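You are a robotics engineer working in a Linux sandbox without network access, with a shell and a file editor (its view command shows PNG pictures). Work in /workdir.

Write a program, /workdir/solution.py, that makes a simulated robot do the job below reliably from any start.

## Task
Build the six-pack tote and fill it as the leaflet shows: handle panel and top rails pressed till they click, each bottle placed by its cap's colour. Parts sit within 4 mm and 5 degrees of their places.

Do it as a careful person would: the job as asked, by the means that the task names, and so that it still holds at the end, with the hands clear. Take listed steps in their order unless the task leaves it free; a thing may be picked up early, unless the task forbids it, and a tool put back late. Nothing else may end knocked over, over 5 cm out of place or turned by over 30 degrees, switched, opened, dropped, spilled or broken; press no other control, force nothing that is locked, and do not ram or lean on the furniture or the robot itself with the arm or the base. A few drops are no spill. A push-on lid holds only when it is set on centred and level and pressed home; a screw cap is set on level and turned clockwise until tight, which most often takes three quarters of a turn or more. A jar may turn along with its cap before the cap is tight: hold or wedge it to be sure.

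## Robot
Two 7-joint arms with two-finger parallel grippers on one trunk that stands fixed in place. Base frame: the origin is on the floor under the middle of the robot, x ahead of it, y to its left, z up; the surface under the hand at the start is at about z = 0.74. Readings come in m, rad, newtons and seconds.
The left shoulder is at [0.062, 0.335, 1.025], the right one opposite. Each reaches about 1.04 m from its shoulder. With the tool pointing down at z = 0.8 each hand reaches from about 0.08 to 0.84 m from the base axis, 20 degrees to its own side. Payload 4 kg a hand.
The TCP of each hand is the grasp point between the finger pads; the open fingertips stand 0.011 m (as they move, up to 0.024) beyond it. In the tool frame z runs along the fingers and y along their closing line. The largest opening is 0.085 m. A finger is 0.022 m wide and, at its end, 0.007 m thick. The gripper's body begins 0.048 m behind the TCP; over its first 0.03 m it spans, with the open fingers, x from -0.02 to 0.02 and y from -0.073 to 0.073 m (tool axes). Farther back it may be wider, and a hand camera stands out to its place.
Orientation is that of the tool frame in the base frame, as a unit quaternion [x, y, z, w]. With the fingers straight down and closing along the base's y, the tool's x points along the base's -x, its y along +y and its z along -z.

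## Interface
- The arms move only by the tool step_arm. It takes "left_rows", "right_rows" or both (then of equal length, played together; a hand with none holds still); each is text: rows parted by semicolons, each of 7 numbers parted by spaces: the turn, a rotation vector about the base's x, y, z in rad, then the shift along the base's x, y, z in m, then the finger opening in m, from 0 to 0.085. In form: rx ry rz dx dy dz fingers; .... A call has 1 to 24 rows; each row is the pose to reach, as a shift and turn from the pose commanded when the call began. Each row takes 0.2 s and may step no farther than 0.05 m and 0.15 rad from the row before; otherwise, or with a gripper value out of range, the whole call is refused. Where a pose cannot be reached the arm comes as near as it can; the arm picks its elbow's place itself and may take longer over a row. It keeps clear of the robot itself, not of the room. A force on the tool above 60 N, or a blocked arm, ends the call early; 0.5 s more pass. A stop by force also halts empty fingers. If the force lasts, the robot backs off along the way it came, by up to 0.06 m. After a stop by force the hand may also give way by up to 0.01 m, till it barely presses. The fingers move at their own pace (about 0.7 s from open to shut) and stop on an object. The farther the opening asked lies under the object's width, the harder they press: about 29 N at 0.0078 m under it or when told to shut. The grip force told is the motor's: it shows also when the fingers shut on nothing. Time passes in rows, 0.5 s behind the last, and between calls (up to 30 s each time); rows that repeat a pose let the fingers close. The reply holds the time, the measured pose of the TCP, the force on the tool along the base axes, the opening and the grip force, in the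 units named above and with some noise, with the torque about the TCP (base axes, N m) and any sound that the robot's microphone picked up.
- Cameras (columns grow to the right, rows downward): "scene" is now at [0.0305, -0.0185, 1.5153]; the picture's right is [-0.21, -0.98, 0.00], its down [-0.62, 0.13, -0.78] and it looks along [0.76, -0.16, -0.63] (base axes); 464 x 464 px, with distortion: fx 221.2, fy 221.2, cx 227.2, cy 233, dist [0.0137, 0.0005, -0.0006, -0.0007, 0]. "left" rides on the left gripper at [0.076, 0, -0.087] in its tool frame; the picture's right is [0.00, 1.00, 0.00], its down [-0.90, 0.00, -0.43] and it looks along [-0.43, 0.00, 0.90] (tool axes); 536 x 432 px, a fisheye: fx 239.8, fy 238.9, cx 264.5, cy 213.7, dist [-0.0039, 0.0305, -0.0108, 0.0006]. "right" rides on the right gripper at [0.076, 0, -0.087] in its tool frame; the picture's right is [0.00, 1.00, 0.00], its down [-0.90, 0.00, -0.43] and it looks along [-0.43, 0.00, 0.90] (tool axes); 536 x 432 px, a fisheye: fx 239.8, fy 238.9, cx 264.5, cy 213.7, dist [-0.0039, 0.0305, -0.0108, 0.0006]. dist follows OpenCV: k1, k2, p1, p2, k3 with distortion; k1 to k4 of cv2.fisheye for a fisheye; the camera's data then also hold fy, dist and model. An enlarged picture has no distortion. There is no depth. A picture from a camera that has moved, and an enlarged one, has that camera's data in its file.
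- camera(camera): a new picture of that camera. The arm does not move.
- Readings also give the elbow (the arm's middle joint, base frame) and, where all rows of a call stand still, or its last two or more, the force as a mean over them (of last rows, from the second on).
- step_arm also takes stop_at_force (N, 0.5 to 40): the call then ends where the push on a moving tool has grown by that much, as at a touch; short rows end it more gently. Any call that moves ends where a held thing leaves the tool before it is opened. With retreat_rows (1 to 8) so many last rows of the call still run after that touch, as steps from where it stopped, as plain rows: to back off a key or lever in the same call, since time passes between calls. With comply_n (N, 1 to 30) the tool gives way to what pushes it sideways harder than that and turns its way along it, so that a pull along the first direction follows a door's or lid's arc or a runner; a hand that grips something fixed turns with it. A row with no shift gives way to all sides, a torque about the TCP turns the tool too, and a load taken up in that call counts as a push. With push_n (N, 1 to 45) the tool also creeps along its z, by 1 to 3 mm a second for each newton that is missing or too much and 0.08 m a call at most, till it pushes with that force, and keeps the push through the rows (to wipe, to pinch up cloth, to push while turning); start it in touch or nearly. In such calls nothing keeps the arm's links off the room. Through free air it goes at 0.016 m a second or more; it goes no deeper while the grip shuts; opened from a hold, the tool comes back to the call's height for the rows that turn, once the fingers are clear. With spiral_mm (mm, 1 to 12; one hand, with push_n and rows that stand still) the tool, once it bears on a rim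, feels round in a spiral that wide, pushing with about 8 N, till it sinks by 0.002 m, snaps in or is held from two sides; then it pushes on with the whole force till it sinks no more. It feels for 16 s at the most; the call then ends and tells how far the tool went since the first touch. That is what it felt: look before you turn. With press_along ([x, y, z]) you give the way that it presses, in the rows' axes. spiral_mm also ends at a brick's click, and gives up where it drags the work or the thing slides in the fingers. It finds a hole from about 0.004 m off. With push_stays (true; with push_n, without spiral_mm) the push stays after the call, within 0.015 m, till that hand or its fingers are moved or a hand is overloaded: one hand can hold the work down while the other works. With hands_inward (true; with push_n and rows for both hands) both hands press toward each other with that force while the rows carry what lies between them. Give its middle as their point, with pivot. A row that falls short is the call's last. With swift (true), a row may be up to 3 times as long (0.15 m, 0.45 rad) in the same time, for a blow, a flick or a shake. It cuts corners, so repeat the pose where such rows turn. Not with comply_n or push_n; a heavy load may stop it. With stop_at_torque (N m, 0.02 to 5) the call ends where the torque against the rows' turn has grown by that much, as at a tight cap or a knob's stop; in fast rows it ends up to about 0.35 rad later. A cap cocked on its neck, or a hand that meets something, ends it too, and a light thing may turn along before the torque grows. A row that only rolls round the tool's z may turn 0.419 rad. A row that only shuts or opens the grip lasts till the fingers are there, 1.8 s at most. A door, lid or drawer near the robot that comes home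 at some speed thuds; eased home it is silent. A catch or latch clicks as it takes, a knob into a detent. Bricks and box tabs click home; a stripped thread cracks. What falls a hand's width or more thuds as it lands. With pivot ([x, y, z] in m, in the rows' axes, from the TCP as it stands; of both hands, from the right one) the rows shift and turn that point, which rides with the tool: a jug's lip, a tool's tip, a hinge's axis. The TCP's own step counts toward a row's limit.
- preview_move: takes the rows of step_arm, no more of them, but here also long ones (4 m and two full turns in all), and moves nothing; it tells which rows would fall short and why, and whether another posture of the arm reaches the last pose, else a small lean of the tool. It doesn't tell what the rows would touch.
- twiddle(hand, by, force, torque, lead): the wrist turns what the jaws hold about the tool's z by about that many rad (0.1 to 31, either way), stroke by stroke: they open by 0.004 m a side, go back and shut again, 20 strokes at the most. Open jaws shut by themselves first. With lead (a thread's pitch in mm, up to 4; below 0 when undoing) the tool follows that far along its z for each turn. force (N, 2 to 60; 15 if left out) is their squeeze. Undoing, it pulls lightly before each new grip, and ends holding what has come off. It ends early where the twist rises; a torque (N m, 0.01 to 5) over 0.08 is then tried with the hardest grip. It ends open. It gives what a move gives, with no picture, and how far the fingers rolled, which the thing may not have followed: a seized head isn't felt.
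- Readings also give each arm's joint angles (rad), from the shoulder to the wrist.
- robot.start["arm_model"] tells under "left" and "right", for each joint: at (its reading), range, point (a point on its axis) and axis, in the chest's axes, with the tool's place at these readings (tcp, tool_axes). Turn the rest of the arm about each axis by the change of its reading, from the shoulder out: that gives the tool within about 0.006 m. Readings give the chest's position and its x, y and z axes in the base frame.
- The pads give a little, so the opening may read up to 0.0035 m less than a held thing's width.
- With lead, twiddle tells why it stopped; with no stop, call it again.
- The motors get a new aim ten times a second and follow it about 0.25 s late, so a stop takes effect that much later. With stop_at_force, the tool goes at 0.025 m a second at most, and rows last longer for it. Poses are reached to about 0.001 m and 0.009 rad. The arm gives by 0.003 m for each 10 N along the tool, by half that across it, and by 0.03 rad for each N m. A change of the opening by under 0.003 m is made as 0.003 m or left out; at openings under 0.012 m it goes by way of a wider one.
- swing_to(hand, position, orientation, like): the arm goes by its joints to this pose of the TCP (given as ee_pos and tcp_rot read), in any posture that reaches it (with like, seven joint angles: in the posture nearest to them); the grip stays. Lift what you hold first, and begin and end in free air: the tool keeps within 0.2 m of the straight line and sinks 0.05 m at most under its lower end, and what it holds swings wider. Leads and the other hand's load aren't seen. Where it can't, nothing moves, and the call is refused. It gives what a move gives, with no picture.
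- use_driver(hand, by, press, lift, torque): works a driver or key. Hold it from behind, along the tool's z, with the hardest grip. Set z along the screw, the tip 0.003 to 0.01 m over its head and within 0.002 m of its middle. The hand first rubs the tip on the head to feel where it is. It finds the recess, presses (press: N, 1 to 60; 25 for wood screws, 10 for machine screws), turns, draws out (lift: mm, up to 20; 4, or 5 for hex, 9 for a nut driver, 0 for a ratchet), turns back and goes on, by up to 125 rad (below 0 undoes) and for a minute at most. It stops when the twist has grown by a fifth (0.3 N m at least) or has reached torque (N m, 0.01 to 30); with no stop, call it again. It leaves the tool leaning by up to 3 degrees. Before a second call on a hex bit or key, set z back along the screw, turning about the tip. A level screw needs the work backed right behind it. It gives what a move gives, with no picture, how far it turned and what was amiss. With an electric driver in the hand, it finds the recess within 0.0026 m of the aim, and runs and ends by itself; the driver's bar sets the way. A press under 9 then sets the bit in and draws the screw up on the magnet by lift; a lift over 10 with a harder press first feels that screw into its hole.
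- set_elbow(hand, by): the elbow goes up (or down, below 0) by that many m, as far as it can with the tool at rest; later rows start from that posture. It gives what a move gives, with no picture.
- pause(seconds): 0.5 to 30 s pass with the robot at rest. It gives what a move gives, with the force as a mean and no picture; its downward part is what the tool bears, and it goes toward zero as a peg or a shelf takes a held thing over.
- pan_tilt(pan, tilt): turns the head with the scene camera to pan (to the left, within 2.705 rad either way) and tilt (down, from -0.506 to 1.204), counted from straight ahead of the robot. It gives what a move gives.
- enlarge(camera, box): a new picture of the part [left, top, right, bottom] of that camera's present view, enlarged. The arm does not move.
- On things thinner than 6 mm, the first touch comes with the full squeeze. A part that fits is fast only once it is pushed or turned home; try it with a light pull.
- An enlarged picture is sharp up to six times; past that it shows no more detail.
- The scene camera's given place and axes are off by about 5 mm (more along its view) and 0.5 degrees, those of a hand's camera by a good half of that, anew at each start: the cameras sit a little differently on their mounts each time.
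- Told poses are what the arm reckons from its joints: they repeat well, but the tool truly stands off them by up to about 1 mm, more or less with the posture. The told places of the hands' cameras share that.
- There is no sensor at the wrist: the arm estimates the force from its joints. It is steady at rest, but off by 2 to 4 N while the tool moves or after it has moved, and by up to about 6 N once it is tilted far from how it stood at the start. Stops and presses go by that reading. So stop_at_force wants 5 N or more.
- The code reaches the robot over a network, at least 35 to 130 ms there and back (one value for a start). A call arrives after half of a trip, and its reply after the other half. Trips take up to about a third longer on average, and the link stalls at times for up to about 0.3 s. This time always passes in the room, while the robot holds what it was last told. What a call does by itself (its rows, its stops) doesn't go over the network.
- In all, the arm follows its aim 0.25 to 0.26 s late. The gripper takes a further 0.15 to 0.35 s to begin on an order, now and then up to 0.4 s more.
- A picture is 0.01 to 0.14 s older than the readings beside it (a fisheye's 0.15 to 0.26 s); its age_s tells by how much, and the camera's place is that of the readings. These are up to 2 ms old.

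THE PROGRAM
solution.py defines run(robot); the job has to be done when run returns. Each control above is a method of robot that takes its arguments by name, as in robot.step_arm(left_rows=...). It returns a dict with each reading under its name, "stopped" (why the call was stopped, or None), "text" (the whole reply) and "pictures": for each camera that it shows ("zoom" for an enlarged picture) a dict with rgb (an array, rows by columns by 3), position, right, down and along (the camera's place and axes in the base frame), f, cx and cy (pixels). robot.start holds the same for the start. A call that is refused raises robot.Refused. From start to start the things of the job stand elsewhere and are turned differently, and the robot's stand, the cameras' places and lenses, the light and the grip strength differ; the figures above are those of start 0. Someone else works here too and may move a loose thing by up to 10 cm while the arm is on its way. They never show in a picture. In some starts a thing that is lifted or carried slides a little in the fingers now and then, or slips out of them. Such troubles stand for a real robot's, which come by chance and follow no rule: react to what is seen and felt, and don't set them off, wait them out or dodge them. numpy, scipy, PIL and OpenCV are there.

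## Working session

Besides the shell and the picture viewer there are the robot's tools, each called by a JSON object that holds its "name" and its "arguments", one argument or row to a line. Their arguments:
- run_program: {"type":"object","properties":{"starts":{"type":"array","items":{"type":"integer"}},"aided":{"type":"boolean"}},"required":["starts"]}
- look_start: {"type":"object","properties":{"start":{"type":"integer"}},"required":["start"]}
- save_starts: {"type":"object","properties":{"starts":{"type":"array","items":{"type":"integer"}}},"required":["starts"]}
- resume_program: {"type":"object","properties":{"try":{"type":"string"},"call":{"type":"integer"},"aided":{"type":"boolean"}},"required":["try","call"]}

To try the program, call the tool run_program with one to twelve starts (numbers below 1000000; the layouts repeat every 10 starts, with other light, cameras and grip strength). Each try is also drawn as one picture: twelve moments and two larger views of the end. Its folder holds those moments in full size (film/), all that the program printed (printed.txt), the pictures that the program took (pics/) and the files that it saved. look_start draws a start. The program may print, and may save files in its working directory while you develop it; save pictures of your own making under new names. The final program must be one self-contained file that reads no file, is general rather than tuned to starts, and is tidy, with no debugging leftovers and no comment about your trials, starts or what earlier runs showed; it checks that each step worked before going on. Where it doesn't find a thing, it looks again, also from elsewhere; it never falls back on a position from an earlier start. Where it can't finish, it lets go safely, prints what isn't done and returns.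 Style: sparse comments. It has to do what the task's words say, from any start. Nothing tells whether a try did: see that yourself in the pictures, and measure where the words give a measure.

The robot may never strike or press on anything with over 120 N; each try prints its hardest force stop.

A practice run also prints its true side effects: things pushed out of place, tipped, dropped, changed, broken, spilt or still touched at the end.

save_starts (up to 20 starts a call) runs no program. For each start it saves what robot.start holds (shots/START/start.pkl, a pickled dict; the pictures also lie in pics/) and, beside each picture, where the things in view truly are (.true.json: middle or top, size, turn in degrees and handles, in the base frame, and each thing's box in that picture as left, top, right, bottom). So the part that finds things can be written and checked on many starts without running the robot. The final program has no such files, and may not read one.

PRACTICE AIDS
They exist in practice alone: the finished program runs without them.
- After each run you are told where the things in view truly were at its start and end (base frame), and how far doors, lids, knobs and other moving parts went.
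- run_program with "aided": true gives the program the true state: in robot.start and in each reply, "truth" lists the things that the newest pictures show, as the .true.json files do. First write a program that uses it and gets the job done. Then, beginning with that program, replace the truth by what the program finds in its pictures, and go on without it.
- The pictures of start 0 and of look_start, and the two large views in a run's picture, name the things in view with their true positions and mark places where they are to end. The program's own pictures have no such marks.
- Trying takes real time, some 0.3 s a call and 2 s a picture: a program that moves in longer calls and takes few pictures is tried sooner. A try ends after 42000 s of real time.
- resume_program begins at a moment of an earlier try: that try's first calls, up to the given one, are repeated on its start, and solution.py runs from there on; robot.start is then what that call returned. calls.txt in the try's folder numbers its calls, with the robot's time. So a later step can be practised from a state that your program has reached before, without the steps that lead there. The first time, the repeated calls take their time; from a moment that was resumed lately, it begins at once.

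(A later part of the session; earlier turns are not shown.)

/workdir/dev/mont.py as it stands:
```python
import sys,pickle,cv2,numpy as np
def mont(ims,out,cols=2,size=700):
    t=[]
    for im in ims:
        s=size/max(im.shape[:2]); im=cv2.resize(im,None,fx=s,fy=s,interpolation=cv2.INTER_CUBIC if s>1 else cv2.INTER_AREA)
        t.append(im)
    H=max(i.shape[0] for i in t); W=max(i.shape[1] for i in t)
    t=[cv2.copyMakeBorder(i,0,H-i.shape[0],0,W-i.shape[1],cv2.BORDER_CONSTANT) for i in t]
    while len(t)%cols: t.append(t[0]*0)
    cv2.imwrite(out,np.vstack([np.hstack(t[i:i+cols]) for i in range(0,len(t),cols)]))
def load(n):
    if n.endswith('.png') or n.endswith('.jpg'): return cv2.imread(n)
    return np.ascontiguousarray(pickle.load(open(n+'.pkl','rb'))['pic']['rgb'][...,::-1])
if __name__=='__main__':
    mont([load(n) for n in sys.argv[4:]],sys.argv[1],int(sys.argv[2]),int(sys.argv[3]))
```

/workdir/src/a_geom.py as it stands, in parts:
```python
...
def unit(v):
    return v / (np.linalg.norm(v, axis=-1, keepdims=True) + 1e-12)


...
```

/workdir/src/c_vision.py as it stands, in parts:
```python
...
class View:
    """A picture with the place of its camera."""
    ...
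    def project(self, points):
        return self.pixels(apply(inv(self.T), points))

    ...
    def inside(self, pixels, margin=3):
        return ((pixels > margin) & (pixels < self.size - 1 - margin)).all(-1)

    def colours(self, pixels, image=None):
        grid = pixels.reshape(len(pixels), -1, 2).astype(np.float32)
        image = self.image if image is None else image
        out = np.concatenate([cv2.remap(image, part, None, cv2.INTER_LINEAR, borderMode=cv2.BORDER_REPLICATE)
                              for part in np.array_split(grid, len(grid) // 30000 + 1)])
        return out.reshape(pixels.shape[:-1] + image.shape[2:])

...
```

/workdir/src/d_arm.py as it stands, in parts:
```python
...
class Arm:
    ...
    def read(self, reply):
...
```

{"name": "run_program", "arguments": {
  "starts": [10,11,12,13,14,15,16,17,18,19]
}}

```text
start 10: the program ran to its end; ended at 60 s after 29 calls; force stops 0; side effects: none; picture: runs/007_start10/film.png
truly, at the start (base frame, m): tote floor middle [0.705, -0.185, 0.748], turned -93.0 degrees; end panel middle [0.626, 0.095, 0.806], turned -79.0 degrees; cross divider middle [0.641, 0.02, 0.787], turned 11.0 degrees; end panel middle [0.618, 0.132, 0.806], turned -79.0 degrees; cross divider middle [0.633, 0.058, 0.787], turned 11.0 degrees; plain slat middle [0.75, -0.377, 0.762], turned 5.0 degrees; plain slat middle [0.753, -0.411, 0.762], turned 5.0 degrees; name slat middle [0.756, -0.445, 0.762], turned 5.0 degrees; name slat middle [0.759, -0.479, 0.762], turned 5.0 degrees; plain slat middle [0.762, -0.513, 0.762], turned 5.0 degrees; plain slat middle [0.765, -0.546, 0.762], turned 5.0 degrees; yellow-capped bottle middle [0.605, 0.323, 0.853], turned -169.0 degrees; red-capped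 bottle middle [0.695, 0.334, 0.853], turned -82.0 degrees; blue-capped bottle middle [0.883, 0.148, 0.853], turned 87.0 degrees; yellow-capped bottle middle [0.715, -0.685, 0.853], turned -84.0 degrees; red-capped bottle middle [0.829, -0.679, 0.853], turned 117.0 degrees
truly, at the end (base frame, m): tote floor middle [0.705, -0.185, 0.748], turned -93.0 degrees; end panel middle [0.626, 0.095, 0.806], turned -79.0 degrees; cross divider middle [0.641, 0.02, 0.787], turned 11.0 degrees; end panel middle [0.618, 0.132, 0.806], turned -79.0 degrees; cross divider middle [0.633, 0.058, 0.787], turned 11.0 degrees; plain slat middle [0.75, -0.377, 0.762], turned 5.0 degrees; plain slat middle [0.753, -0.411, 0.762], turned 5.0 degrees; name slat middle [0.756, -0.445, 0.762], turned 5.0 degrees; name slat middle [0.759, -0.479, 0.762], turned 5.0 degrees; plain slat middle [0.762, -0.513, 0.762], turned 5.0 degrees; plain slat middle [0.765, -0.546, 0.762], turned 5.0 degrees; yellow-capped bottle middle [0.605, 0.323, 0.853], turned -169.0 degrees; red-capped bottle middle [0.695, 0.334, 0.853], turned -82.0 degrees; blue-capped bottle middle [0.883, 0.148, 0.853], turned 87.0 degrees; yellow-capped bottle middle [0.715, -0.685, 0.853], turned -84.0 degrees; red-capped bottle middle [0.829, -0.679, 0.853], turned 117.0 degrees

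start 11: the program ran to its end; ended at 57 s after 29 calls; force stops 0; side effects: none; picture: runs/007_start11/film.png
truly, at the start (base frame, m): tote floor middle [0.719, -0.164, 0.748], turned -85.0 degrees; end panel middle [0.69, 0.112, 0.806], turned -78.0 degrees; cross divider middle [0.705, 0.038, 0.787], turned 12.0 degrees; end panel middle [0.682, 0.149, 0.806], turned -78.0 degrees; cross divider middle [0.697, 0.075, 0.787], turned 12.0 degrees; plain slat middle [0.622, -0.354, 0.762], turned 20.0 degrees; plain slat middle [0.634, -0.386, 0.762], turned 20.0 degrees; name slat middle [0.646, -0.418, 0.762], turned 20.0 degrees; name slat middle [0.657, -0.45, 0.762], turned 20.0 degrees; plain slat middle [0.669, -0.482, 0.762], turned 20.0 degrees; plain slat middle [0.681, -0.514, 0.762], turned 20.0 degrees; yellow-capped bottle middle [0.569, 0.32, 0.853], turned -101.0 degrees; red-capped bottle middle [0.689, 0.312, 0.853], turned -66.0 degrees; blue-capped bottle middle [0.895, 0.358, 0.853], turned 170.0 degrees; yellow-capped bottle middle [0.664, -0.604, 0.853], turned 84.0 degrees; red-capped bottle middle [0.862, -0.667, 0.853], turned 110.0 degrees
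truly, at the end (base frame, m): tote floor middle [0.719, -0.164, 0.748], turned -85.0 degrees; end panel middle [0.69, 0.112, 0.806], turned -78.0 degrees; cross divider middle [0.705, 0.038, 0.787], turned 12.0 degrees; end panel middle [0.682, 0.149, 0.806], turned -78.0 degrees; cross divider middle [0.697, 0.075, 0.787], turned 12.0 degrees; plain slat middle [0.622, -0.354, 0.762], turned 20.0 degrees; plain slat middle [0.634, -0.386, 0.762], turned 20.0 degrees; name slat middle [0.646, -0.418, 0.762], turned 20.0 degrees; name slat middle [0.657, -0.45, 0.762], turned 20.0 degrees; plain slat middle [0.669, -0.482, 0.762], turned 20.0 degrees; plain slat middle [0.681, -0.514, 0.762], turned 20.0 degrees; yellow-capped bottle middle [0.569, 0.32, 0.853], turned -101.0 degrees; red-capped bottle middle [0.689, 0.312, 0.853], turned -66.0 degrees; blue-capped bottle middle [0.895, 0.358, 0.853], turned 170.0 degrees; yellow-capped bottle middle [0.664, -0.604, 0.853], turned 84.0 degrees; red-capped bottle middle [0.862, -0.667, 0.853], turned 110.0 degrees

start 12: the program ran to its end; ended at 59 s after 29 calls; force stops 0; side effects: none; picture: runs/007_start12/film.png
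truly, at the start (base frame, m): tote floor middle [0.709, -0.131, 0.748], turned -96.0 degrees; end panel middle [0.661, 0.136, 0.806], turned -91.0 degrees; cross divider middle [0.659, 0.06, 0.787], turned -1.0 degrees; end panel middle [0.662, 0.174, 0.806], turned -91.0 degrees; cross divider middle [0.66, 0.098, 0.787], turned -1.0 degrees; plain slat middle [0.664, -0.353, 0.762], turned 27.0 degrees; plain slat middle [0.679, -0.383, 0.762], turned 27.0 degrees; name slat middle [0.695, -0.414, 0.762], turned 27.0 degrees; name slat middle [0.71, -0.444, 0.762], turned 27.0 degrees; plain slat middle [0.725, -0.474, 0.762], turned 27.0 degrees; plain slat middle [0.741, -0.505, 0.762], turned 27.0 degrees; yellow-capped bottle middle [0.6, 0.298, 0.853], turned -28.0 degrees; red-capped bottle middle [0.761, 0.382, 0.853], turned -63.0 degrees; blue-capped bottle middle [0.921, 0.286, 0.853], turned -67.0 degrees; yellow-capped bottle middle [0.74, -0.607, 0.853], turned 91.0 degrees; red-capped bottle middle [0.942, -0.589, 0.853], turned 135.0 degrees
truly, at the end (base frame, m): tote floor middle [0.709, -0.131, 0.748], turned -96.0 degrees; end panel middle [0.661, 0.136, 0.806], turned -91.0 degrees; cross divider middle [0.659, 0.06, 0.787], turned -1.0 degrees; end panel middle [0.662, 0.174, 0.806], turned -91.0 degrees; cross divider middle [0.66, 0.098, 0.787], turned -1.0 degrees; plain slat middle [0.664, -0.353, 0.762], turned 27.0 degrees; plain slat middle [0.679, -0.383, 0.762], turned 27.0 degrees; name slat middle [0.695, -0.414, 0.762], turned 27.0 degrees; name slat middle [0.71, -0.444, 0.762], turned 27.0 degrees; plain slat middle [0.725, -0.474, 0.762], turned 27.0 degrees; plain slat middle [0.741, -0.505, 0.762], turned 27.0 degrees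; yellow-capped bottle middle [0.6, 0.298, 0.853], turned -28.0 degrees; red-capped bottle middle [0.761, 0.382, 0.853], turned -63.0 degrees; blue-capped bottle middle [0.921, 0.286, 0.853], turned -67.0 degrees; yellow-capped bottle middle [0.74, -0.607, 0.853], turned 91.0 degrees; red-capped bottle middle [0.942, -0.589, 0.853], turned 135.0 degrees

start 13: the program ran to its end; ended at 55 s after 29 calls; force stops 0; side effects: none; picture: runs/007_start13/film.png
truly, at the start (base frame, m): tote floor middle [0.72, -0.15, 0.748], turned -90.0 degrees; end panel middle [0.656, 0.132, 0.806], turned -102.0 degrees; cross divider middle [0.641, 0.058, 0.787], turned -12.0 degrees; end panel middle [0.664, 0.17, 0.806], turned -102.0 degrees; cross divider middle [0.648, 0.095, 0.787], turned -12.0 degrees; plain slat middle [0.736, -0.332, 0.762], turned 17.0 degrees; plain slat middle [0.747, -0.365, 0.762], turned 17.0 degrees; name slat middle [0.757, -0.397, 0.762], turned 17.0 degrees; name slat middle [0.767, -0.429, 0.762], turned 17.0 degrees; plain slat middle [0.777, -0.462, 0.762], turned 17.0 degrees; plain slat middle [0.787, -0.494, 0.762], turned 17.0 degrees; yellow-capped bottle middle [0.615, 0.392, 0.853], turned -91.0 degrees; red-capped bottle middle [0.695, 0.297, 0.853], turned -102.0 degrees; blue-capped bottle middle [0.864, 0.395, 0.853], turned 6.0 degrees; yellow-capped bottle middle [0.663, -0.592, 0.853], turned 15.0 degrees; red-capped bottle middle [0.862, -0.641, 0.853], turned -166.0 degrees
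truly, at the end (base frame, m): tote floor middle [0.72, -0.15, 0.748], turned -90.0 degrees; end panel middle [0.656, 0.132, 0.806], turned -102.0 degrees; cross divider middle [0.641, 0.058, 0.787], turned -12.0 degrees; end panel middle [0.664, 0.17, 0.806], turned -102.0 degrees; cross divider middle [0.648, 0.095, 0.787], turned -12.0 degrees; plain slat middle [0.736, -0.332, 0.762], turned 17.0 degrees; plain slat middle [0.747, -0.365, 0.762], turned 17.0 degrees; name slat middle [0.757, -0.397, 0.762], turned 17.0 degrees; name slat middle [0.767, -0.429, 0.762], turned 17.0 degrees; plain slat middle [0.777, -0.462, 0.762], turned 17.0 degrees; plain slat middle [0.787, -0.494, 0.762], turned 17.0 degrees; yellow-capped bottle middle [0.615, 0.392, 0.853], turned -91.0 degrees; red-capped bottle middle [0.695, 0.297, 0.853], turned -102.0 degrees; blue-capped bottle middle [0.864, 0.395, 0.853], turned 6.0 degrees; yellow-capped bottle middle [0.663, -0.592, 0.853], turned 15.0 degrees; red-capped bottle middle [0.862, -0.641, 0.853], turned -166.0 degrees

start 14: the program ran to its end; ended at 62 s after 29 calls; force stops 0; side effects: none; picture: runs/007_start14/film.png
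truly, at the start (base frame, m): tote floor middle [0.74, -0.193, 0.748], turned -94.0 degrees; end panel middle [0.619, 0.064, 0.806], turned -92.0 degrees; cross divider middle [0.617, -0.012, 0.787], turned -2.0 degrees; end panel middle [0.62, 0.102, 0.806], turned -92.0 degrees; cross divider middle [0.618, 0.026, 0.787], turned -2.0 degrees; plain slat middle [0.692, -0.356, 0.762], turned 2.0 degrees; plain slat middle [0.693, -0.39, 0.762], turned 2.0 degrees; name slat middle [0.694, -0.424, 0.762], turned 2.0 degrees; name slat middle [0.695, -0.458, 0.762], turned 2.0 degrees; plain slat middle [0.696, -0.492, 0.762], turned 2.0 degrees; plain slat middle [0.697, -0.526, 0.762], turned 2.0 degrees; yellow-capped bottle middle [0.595, 0.276, 0.853], turned -117.0 degrees; red-capped bottle middle [0.689, 0.308, 0.853], turned -100.0 degrees; blue-capped bottle middle [0.803, 0.237, 0.853], turned 63.0 degrees; yellow-capped bottle middle [0.622, -0.591, 0.853], turned -88.0 degrees; red-capped bottle middle [0.904, -0.665, 0.853], turned 40.0 degrees
truly, at the end (base frame, m): tote floor middle [0.74, -0.193, 0.748], turned -94.0 degrees; end panel middle [0.619, 0.064, 0.806], turned -92.0 degrees; cross divider middle [0.617, -0.012, 0.787], turned -2.0 degrees; end panel middle [0.62, 0.102, 0.806], turned -92.0 degrees; cross divider middle [0.618, 0.026, 0.787], turned -2.0 degrees; plain slat middle [0.692, -0.356, 0.762], turned 2.0 degrees; plain slat middle [0.693, -0.39, 0.762], turned 2.0 degrees; name slat middle [0.694, -0.424, 0.762], turned 2.0 degrees; name slat middle [0.695, -0.458, 0.762], turned 2.0 degrees; plain slat middle [0.696, -0.492, 0.762], turned 2.0 degrees; plain slat middle [0.697, -0.526, 0.762], turned 2.0 degrees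; yellow-capped bottle middle [0.595, 0.276, 0.853], turned -117.0 degrees; red-capped bottle middle [0.689, 0.308, 0.853], turned -100.0 degrees; blue-capped bottle middle [0.803, 0.237, 0.853], turned 63.0 degrees; yellow-capped bottle middle [0.622, -0.591, 0.853], turned -88.0 degrees; red-capped bottle middle [0.904, -0.665, 0.853], turned 40.0 degrees

start 15: the program ran to its end; ended at 59 s after 29 calls; force stops 0; side effects: none; picture: runs/007_start15/film.png
truly, at the start (base frame, m): tote floor middle [0.712, -0.169, 0.748], turned -91.0 degrees; end panel middle [0.714, 0.12, 0.806], turned -87.0 degrees; cross divider middle [0.718, 0.045, 0.787], turned 3.0 degrees; end panel middle [0.711, 0.158, 0.806], turned -87.0 degrees; cross divider middle [0.716, 0.083, 0.787], turned 3.0 degrees; plain slat middle [0.668, -0.367, 0.762], turned 16.0 degrees; plain slat middle [0.677, -0.399, 0.762], turned 16.0 degrees; name slat middle [0.686, -0.432, 0.762], turned 16.0 degrees; name slat middle [0.695, -0.465, 0.762], turned 16.0 degrees; plain slat middle [0.704, -0.498, 0.762], turned 16.0 degrees; plain slat middle [0.714, -0.53, 0.762], turned 16.0 degrees; yellow-capped bottle middle [0.568, 0.308, 0.853], turned 148.0 degrees; red-capped bottle middle [0.752, 0.312, 0.853], turned 154.0 degrees; blue-capped bottle middle [0.902, 0.304, 0.853], turned -15.0 degrees; yellow-capped bottle middle [0.707, -0.638, 0.853], turned -70.0 degrees; red-capped bottle middle [0.89, -0.6, 0.853], turned -133.0 degrees
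truly, at the end (base frame, m): tote floor middle [0.712, -0.169, 0.748], turned -91.0 degrees; end panel middle [0.714, 0.12, 0.806], turned -87.0 degrees; cross divider middle [0.718, 0.045, 0.787], turned 3.0 degrees; end panel middle [0.711, 0.158, 0.806], turned -87.0 degrees; cross divider middle [0.716, 0.083, 0.787], turned 3.0 degrees; plain slat middle [0.668, -0.367, 0.762], turned 16.0 degrees; plain slat middle [0.677, -0.399, 0.762], turned 16.0 degrees; name slat middle [0.686, -0.432, 0.762], turned 16.0 degrees; name slat middle [0.695, -0.465, 0.762], turned 16.0 degrees; plain slat middle [0.704, -0.498, 0.762], turned 16.0 degrees; plain slat middle [0.714, -0.53, 0.762], turned 16.0 degrees; yellow-capped bottle middle [0.568, 0.308, 0.853], turned 148.0 degrees; red-capped bottle middle [0.752, 0.312, 0.853], turned 154.0 degrees; blue-capped bottle middle [0.902, 0.304, 0.853], turned -15.0 degrees; yellow-capped bottle middle [0.707, -0.638, 0.853], turned -70.0 degrees; red-capped bottle middle [0.89, -0.6, 0.853], turned -133.0 degrees

start 16: the program ran to its end; ended at 58 s after 29 calls; force stops 0; side effects: none; picture: runs/007_start16/film.png
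truly, at the start (base frame, m): tote floor middle [0.733, -0.151, 0.748], turned -90.0 degrees; end panel middle [0.72, 0.088, 0.806], turned -93.0 degrees; cross divider middle [0.716, 0.012, 0.787], turned -3.0 degrees; end panel middle [0.722, 0.126, 0.806], turned -93.0 degrees; cross divider middle [0.718, 0.05, 0.787], turned -3.0 degrees; plain slat middle [0.723, -0.31, 0.762], turned 1.0 degrees; plain slat middle [0.723, -0.344, 0.762], turned 1.0 degrees; name slat middle [0.724, -0.378, 0.762], turned 1.0 degrees; name slat middle [0.724, -0.412, 0.762], turned 1.0 degrees; plain slat middle [0.725, -0.446, 0.762], turned 1.0 degrees; plain slat middle [0.725, -0.48, 0.762], turned 1.0 degrees; yellow-capped bottle middle [0.602, 0.361, 0.853], turned -152.0 degrees; red-capped bottle middle [0.713, 0.269, 0.853], turned 153.0 degrees; blue-capped bottle middle [0.949, 0.232, 0.853], turned -177.0 degrees; yellow-capped bottle middle [0.685, -0.607, 0.853], turned -58.0 degrees; red-capped bottle middle [0.89, -0.555, 0.853], turned 22.0 degrees
truly, at the end (base frame, m): tote floor middle [0.733, -0.151, 0.748], turned -90.0 degrees; end panel middle [0.72, 0.088, 0.806], turned -93.0 degrees; cross divider middle [0.716, 0.012, 0.787], turned -3.0 degrees; end panel middle [0.722, 0.126, 0.806], turned -93.0 degrees; cross divider middle [0.718, 0.05, 0.787], turned -3.0 degrees; plain slat middle [0.723, -0.31, 0.762], turned 1.0 degrees; plain slat middle [0.723, -0.344, 0.762], turned 1.0 degrees; name slat middle [0.724, -0.378, 0.762], turned 1.0 degrees; name slat middle [0.724, -0.412, 0.762], turned 1.0 degrees; plain slat middle [0.725, -0.446, 0.762], turned 1.0 degrees; plain slat middle [0.725, -0.48, 0.762], turned 1.0 degrees; yellow-capped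 bottle middle [0.602, 0.361, 0.853], turned -152.0 degrees; red-capped bottle middle [0.713, 0.269, 0.853], turned 153.0 degrees; blue-capped bottle middle [0.949, 0.232, 0.853], turned -177.0 degrees; yellow-capped bottle middle [0.685, -0.607, 0.853], turned -58.0 degrees; red-capped bottle middle [0.89, -0.555, 0.853], turned 22.0 degrees

start 17: the program ran to its end; ended at 61 s after 29 calls; force stops 0; side effects: none; picture: runs/007_start17/film.png
truly, at the start (base frame, m): tote floor middle [0.747, -0.148, 0.748], turned -95.0 degrees; end panel middle [0.674, 0.111, 0.806], turned -75.0 degrees; cross divider middle [0.693, 0.037, 0.787], turned 15.0 degrees; end panel middle [0.664, 0.148, 0.806], turned -75.0 degrees; cross divider middle [0.683, 0.074, 0.787], turned 15.0 degrees; plain slat middle [0.794, -0.349, 0.762], turned -21.0 degrees; plain slat middle [0.782, -0.381, 0.762], turned -21.0 degrees; name slat middle [0.77, -0.413, 0.762], turned -21.0 degrees; name slat middle [0.758, -0.445, 0.762], turned -21.0 degrees; plain slat middle [0.746, -0.477, 0.762], turned -21.0 degrees; plain slat middle [0.733, -0.508, 0.762], turned -21.0 degrees; yellow-capped bottle middle [0.614, 0.316, 0.853], turned 98.0 degrees; red-capped bottle middle [0.7, 0.289, 0.853], turned -102.0 degrees; blue-capped bottle middle [0.909, 0.249, 0.853], turned -120.0 degrees; yellow-capped bottle middle [0.708, -0.612, 0.853], turned -80.0 degrees; red-capped bottle middle [0.938, -0.55, 0.853], turned -44.0 degrees
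truly, at the end (base frame, m): tote floor middle [0.747, -0.148, 0.748], turned -95.0 degrees; end panel middle [0.674, 0.111, 0.806], turned -75.0 degrees; cross divider middle [0.693, 0.037, 0.787], turned 15.0 degrees; end panel middle [0.664, 0.148, 0.806], turned -75.0 degrees; cross divider middle [0.683, 0.074, 0.787], turned 15.0 degrees; plain slat middle [0.794, -0.349, 0.762], turned -21.0 degrees; plain slat middle [0.782, -0.381, 0.762], turned -21.0 degrees; name slat middle [0.77, -0.413, 0.762], turned -21.0 degrees; name slat middle [0.758, -0.445, 0.762], turned -21.0 degrees; plain slat middle [0.746, -0.477, 0.762], turned -21.0 degrees; plain slat middle [0.733, -0.508, 0.762], turned -21.0 degrees; yellow-capped bottle middle [0.614, 0.316, 0.853], turned 98.0 degrees; red-capped bottle middle [0.7, 0.289, 0.853], turned -102.0 degrees; blue-capped bottle middle [0.909, 0.249, 0.853], turned -120.0 degrees; yellow-capped bottle middle [0.708, -0.612, 0.853], turned -80.0 degrees; red-capped bottle middle [0.938, -0.55, 0.853], turned -44.0 degrees

start 18: the program ran to its end; ended at 59 s after 29 calls; force stops 0; side effects: none; picture: runs/007_start18/film.png
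truly, at the start (base frame, m): tote floor middle [0.732, -0.17, 0.748], turned -89.0 degrees; end panel middle [0.675, 0.102, 0.806], turned -102.0 degrees; cross divider middle [0.659, 0.028, 0.787], turned -12.0 degrees; end panel middle [0.683, 0.14, 0.806], turned -102.0 degrees; cross divider middle [0.667, 0.065, 0.787], turned -12.0 degrees; plain slat middle [0.655, -0.351, 0.762], turned -5.0 degrees; plain slat middle [0.652, -0.385, 0.762], turned -5.0 degrees; name slat middle [0.649, -0.419, 0.762], turned -5.0 degrees; name slat middle [0.646, -0.453, 0.762], turned -5.0 degrees; plain slat middle [0.643, -0.487, 0.762], turned -5.0 degrees; plain slat middle [0.64, -0.521, 0.762], turned -5.0 degrees; yellow-capped bottle middle [0.568, 0.401, 0.853], turned -113.0 degrees; red-capped bottle middle [0.629, 0.301, 0.853], turned -9.0 degrees; blue-capped bottle middle [0.844, 0.285, 0.853], turned 76.0 degrees; yellow-capped bottle middle [0.707, -0.618, 0.853], turned -85.0 degrees; red-capped bottle middle [0.851, -0.599, 0.853], turned -65.0 degrees
truly, at the end (base frame, m): tote floor middle [0.732, -0.17, 0.748], turned -89.0 degrees; end panel middle [0.675, 0.102, 0.806], turned -102.0 degrees; cross divider middle [0.659, 0.028, 0.787], turned -12.0 degrees; end panel middle [0.683, 0.14, 0.806], turned -102.0 degrees; cross divider middle [0.667, 0.065, 0.787], turned -12.0 degrees; plain slat middle [0.655, -0.351, 0.762], turned -5.0 degrees; plain slat middle [0.652, -0.385, 0.762], turned -5.0 degrees; name slat middle [0.649, -0.419, 0.762], turned -5.0 degrees; name slat middle [0.646, -0.453, 0.762], turned -5.0 degrees; plain slat middle [0.643, -0.487, 0.762], turned -5.0 degrees; plain slat middle [0.64, -0.521, 0.762], turned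 -5.0 degrees; yellow-capped bottle middle [0.568, 0.401, 0.853], turned -113.0 degrees; red-capped bottle middle [0.629, 0.301, 0.853], turned -9.0 degrees; blue-capped bottle middle [0.844, 0.285, 0.853], turned 76.0 degrees; yellow-capped bottle middle [0.707, -0.618, 0.853], turned -85.0 degrees; red-capped bottle middle [0.851, -0.599, 0.853], turned -65.0 degrees

start 19: the program ran to its end; ended at 62 s after 29 calls; force stops 0; side effects: none; picture: runs/007_start19/film.png
truly, at the start (base frame, m): tote floor middle [0.696, -0.142, 0.748], turned 89.0 degrees; end panel middle [0.675, 0.142, 0.806], turned -93.0 degrees; cross divider middle [0.671, 0.066, 0.787], turned -3.0 degrees; end panel middle [0.677, 0.179, 0.806], turned -93.0 degrees; cross divider middle [0.673, 0.104, 0.787], turned -3.0 degrees; plain slat middle [0.676, -0.328, 0.762], turned 4.0 degrees; plain slat middle [0.679, -0.362, 0.762], turned 4.0 degrees; name slat middle [0.681, -0.396, 0.762], turned 4.0 degrees; name slat middle [0.684, -0.43, 0.762], turned 4.0 degrees; plain slat middle [0.687, -0.464, 0.762], turned 4.0 degrees; plain slat middle [0.689, -0.498, 0.762], turned 4.0 degrees; yellow-capped bottle middle [0.591, 0.328, 0.853], turned -100.0 degrees; red-capped bottle middle [0.717, 0.331, 0.853], turned -103.0 degrees; blue-capped bottle middle [0.909, 0.335, 0.853], turned -165.0 degrees; yellow-capped bottle middle [0.697, -0.641, 0.853], turned 49.0 degrees; red-capped bottle middle [0.9, -0.706, 0.853], turned 59.0 degrees
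truly, at the end (base frame, m): tote floor middle [0.696, -0.142, 0.748], turned 89.0 degrees; end panel middle [0.675, 0.142, 0.806], turned -93.0 degrees; cross divider middle [0.671, 0.066, 0.787], turned -3.0 degrees; end panel middle [0.677, 0.179, 0.806], turned -93.0 degrees; cross divider middle [0.673, 0.104, 0.787], turned -3.0 degrees; plain slat middle [0.676, -0.328, 0.762], turned 4.0 degrees; plain slat middle [0.679, -0.362, 0.762], turned 4.0 degrees; name slat middle [0.681, -0.396, 0.762], turned 4.0 degrees; name slat middle [0.684, -0.43, 0.762], turned 4.0 degrees; plain slat middle [0.687, -0.464, 0.762], turned 4.0 degrees; plain slat middle [0.689, -0.498, 0.762], turned 4.0 degrees; yellow-capped bottle middle [0.591, 0.328, 0.853], turned -100.0 degrees; red-capped bottle middle [0.717, 0.331, 0.853], turned -103.0 degrees; blue-capped bottle middle [0.909, 0.335, 0.853], turned -165.0 degrees; yellow-capped bottle middle [0.697, -0.641, 0.853], turned 49.0 degrees; red-capped bottle middle [0.9, -0.706, 0.853], turned 59.0 degrees
```

```bash
cd /workdir; ls runs/007_start19 runs/007_start19/pics | head -50 | tr '\n' ' '; python3 - <<'E'
import pickle,cv2,numpy as np
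exec(open('dev/mont.py').read().split("if __name__")[0])
ims=[]
for s,n in ((19,'leaf'),(13,'leaf'),(19,'right0'),(19,'z0'),(14,'z2'),(12,'table')):
    d=pickle.load(open(f'runs/007_start{s}/survey.pkl','rb'))['log']
    print(d[n]['pic']['rgb'].shape,{k:v for k,v in d[n]['pic'].items() if k in('f','cx','cy','model','fy')})
    ims.append(np.ascontiguousarray(d[n]['pic']['rgb'][...,::-1]))
mont(ims,'/tmp/m.png',3,640)
E
```

```text
runs/007_start19: calls.txt film film.png pics printed.txt solution.py survey.pkl  runs/007_start19/pics: 000_left.json 000_left.png 000_right.json 000_right.png 000_scene.json 000_scene.png 008_scene.json 008_scene.png 009_zoom.json 009_zoom.png 010_zoom.json 010_zoom.png 011_zoom.json 011_zoom.png 012_zoom.json 012_zoom.png 013_zoom.json 013_zoom.png 017_right.json 017_right.png 019_right.json 019_right.png 022_right.json 022_right.png 028_left.json 028_left.png 031_left.json 031_left.png 033_left.json 033_left.png (464, 464, 3) {'f': 820.0, 'cx': 262.2, 'cy': 517.2}
(464, 464, 3) {'f': 828.8, 'cx': 262.0, 'cy': 517.6}
(432, 536, 3) {'f': 239.8, 'cx': 264.5, 'cy': 213.7, 'fy': 238.9, 'model': 'fisheye'}
(464, 464, 3) {'f': 644.8, 'cx': 486.0, 'cy': 307.7}
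(464, 464, 3) {'f': 740.8, 'cx': -75.3, 'cy': 390.7}
(464, 464, 3) {'f': 313.4, 'cx': 227.5, 'cy': 264.4}
```

View /tmp/m.png

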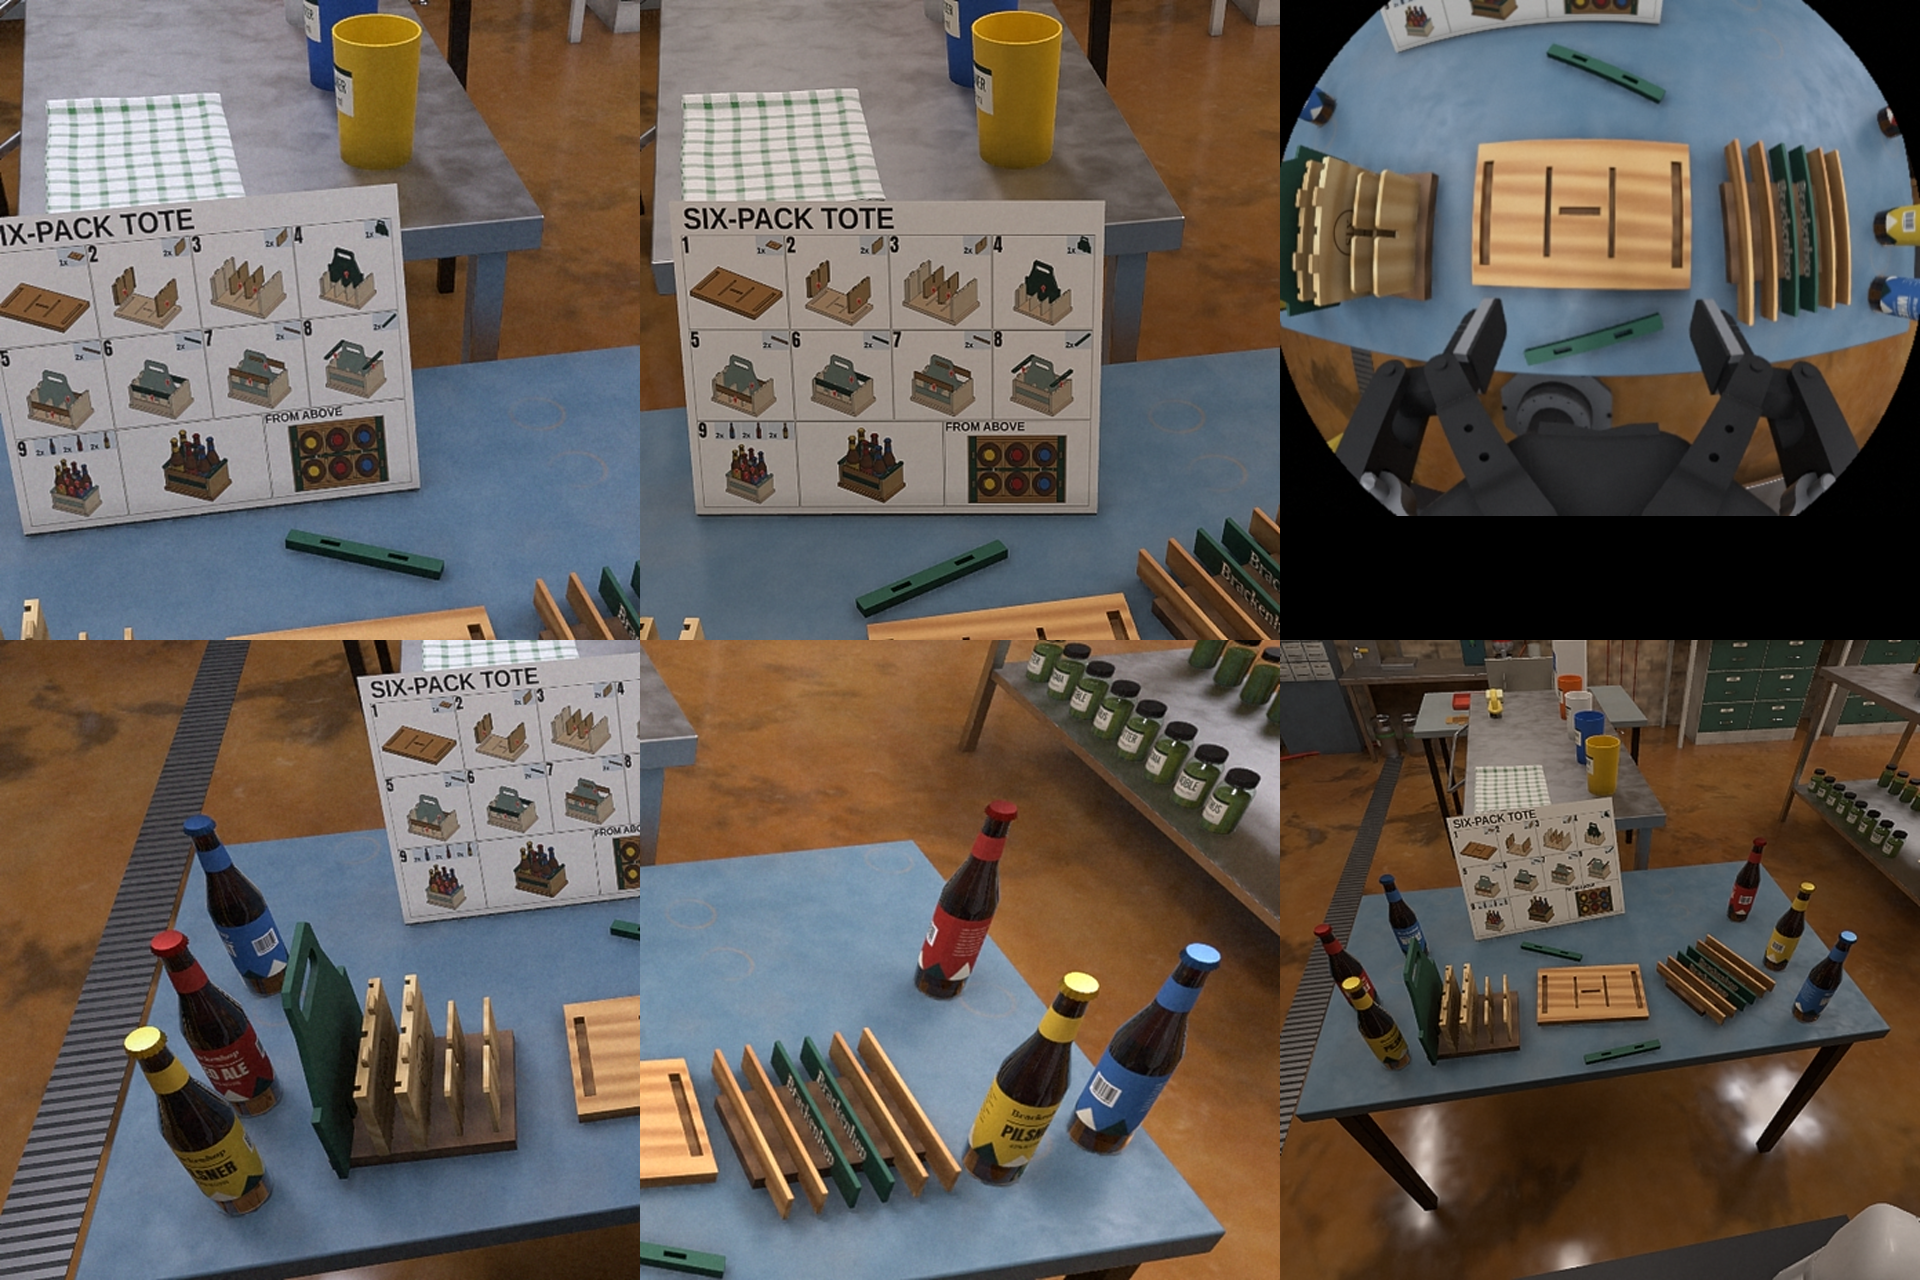

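```bash
cd /workdir; cat > /tmp/cs.py <<'E'
exec(open('dev/off.py').read())
import json
def truth(s): return json.load(open(f'shots/{s%10}/pics/000_scene.true.json'))['things']
for s in range(10,20):
    d=pickle.load(open(f'runs/007_start{s}/survey.pkl','rb'))['log']; th=truth(s)
    for n in ('table','right0','left0'):
        v=View(d[n]['pic'],d[n]['cam'])
        def col(P):
            px=v.project(np.array(P)); ok=v.inside(px)
            if not ok.any(): return '      -        '
            c=np.median(v.colours(px[ok]),0); l=np.log(c+4); return '%3d %+.2f %+.2f'%(c.mean(),l[0]-l[1],l[1]-l[2])
        f=th[0]['centre']; g=np.random.default_rng(0)
        out=[col(np.c_[g.uniform(.5,1,300),g.uniform(-.7,.4,300),np.full(300,.74)]), col(np.array(f)+np.c_[g.uniform(-.06,.06,99),g.uniform(-.1,.1,99),np.full(99,.008)])]
        if n=='table':
            for t in th[14:]+th[13:14]:
                c=np.array(t['centre']); e=unit((v.T[:3,3]-c)*[1,1,0]); out.append(t['name'][0]+col([[*(c+.03*e)[:2],z] for z in np.arange(.79,.83,.004)]))
            out.append('g'+col([[*(c+.025*e)[:2],z] for z in np.arange(.86,.89,.004)]))
        print(s,n.ljust(6),' | '.join(out))
E
python3 /tmp/cs.py
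```

```text
10 table  108 -0.16 -0.10 | 143 +0.31 +0.43 | y 67 +0.20 +0.91 | r 77 +0.28 +0.06 | b 48 -0.51 -0.45 | g 12 +0.25 -0.03
10 right0 127 -0.20 -0.14 | 154 +0.26 +0.34
10 left0  118 -0.21 -0.11 | 148 +0.26 +0.37
11 table   87 -0.13 -0.09 | 118 +0.34 +0.41 | y 55 +0.24 +0.87 | r 45 +0.67 +0.05 | b 73 +0.03 -0.09 | g 12 +0.27 -0.04
11 right0 123 -0.11 -0.06 | 160 +0.32 +0.40
11 left0  115 -0.10 -0.02 | 154 +0.34 +0.41
12 table   83 -0.12 -0.00 | 119 +0.35 +0.48 | y 80 +0.22 +0.33 | r 53 +0.70 +0.11 | b 59 -0.33 +0.20 | g  6 +0.26 +0.13
12 right0 118 -0.10 +0.05 | 157 +0.34 +0.51
12 left0  112 -0.14 -0.00 | 149 +0.30 +0.45
13 table   95 -0.13 -0.02 | 135 +0.32 +0.45 | y 62 +0.25 +1.07 | r 64 +0.63 +0.15 | b 52 -0.02 -0.31 | g 18 +0.38 +0.12
13 right0 121 -0.16 -0.04 | 160 +0.27 +0.44
13 left0  120 -0.16 +0.02 | 158 +0.28 +0.42
14 table  140 -0.16 -0.07 | 179 +0.29 +0.40 | y 88 +0.22 +0.95 | r 66 +1.01 +0.12 | b 81 -0.32 -0.33 | g 24 +0.18 +0.07
14 right0 138 -0.16 -0.06 | 174 +0.21 +0.37
14 left0  151 -0.16 -0.07 | 193 +0.21 +0.34
15 table  103 -0.18 -0.06 | 136 +0.29 +0.44 | y 83 +0.22 +1.14 | r 64 +0.58 +0.15 | b 93 -0.13 -0.15 | g 23 +0.17 +0.04
15 right0 113 -0.09 +0.02 | 143 +0.34 +0.48
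15 left0  126 -0.10 +0.01 | 169 +0.33 +0.43
16 table  138 -0.17 -0.13 | 184 +0.26 +0.30 | y 99 +0.18 +0.90 | r 68 +0.87 +0.04 | b116 -0.25 -0.04 | g 33 +0.18 -0.06
16 right0 127 -0.15 -0.06 | 165 +0.24 +0.30
16 left0  133 -0.12 -0.07 | 179 +0.27 +0.34
17 table  106 -0.20 -0.05 | 147 +0.26 +0.41 | y 69 +0.19 +1.04 | r 43 +1.17 +0.14 | b 76 -0.31 +0.01 | g 13 +0.23 +0.09
17 right0 120 -0.14 +0.01 | 164 +0.31 +0.47
17 left0  132 -0.14 -0.01 | 179 +0.29 +0.43
18 table   97 -0.11 -0.06 | 132 +0.33 +0.42 | y 55 +0.26 +1.00 | r 58 +0.59 +0.10 | b 65 -0.33 -0.40 | g 20 +0.18 +0.04
18 right0  95 -0.13 -0.04 | 125 +0.31 +0.41
18 left0  107 -0.05 +0.01 | 147 +0.37 +0.46
19 table  114 -0.19 -0.11 | 151 +0.28 +0.37 | y 85 +0.20 +0.97 | r 48 +1.16 +0.01 | b 76 -0.22 -0.34 | g 14 +0.34 -0.04
19 right0 121 -0.16 -0.08 | 154 +0.25 +0.37
19 left0  131 -0.12 -0.07 | 166 +0.32 +0.38
```

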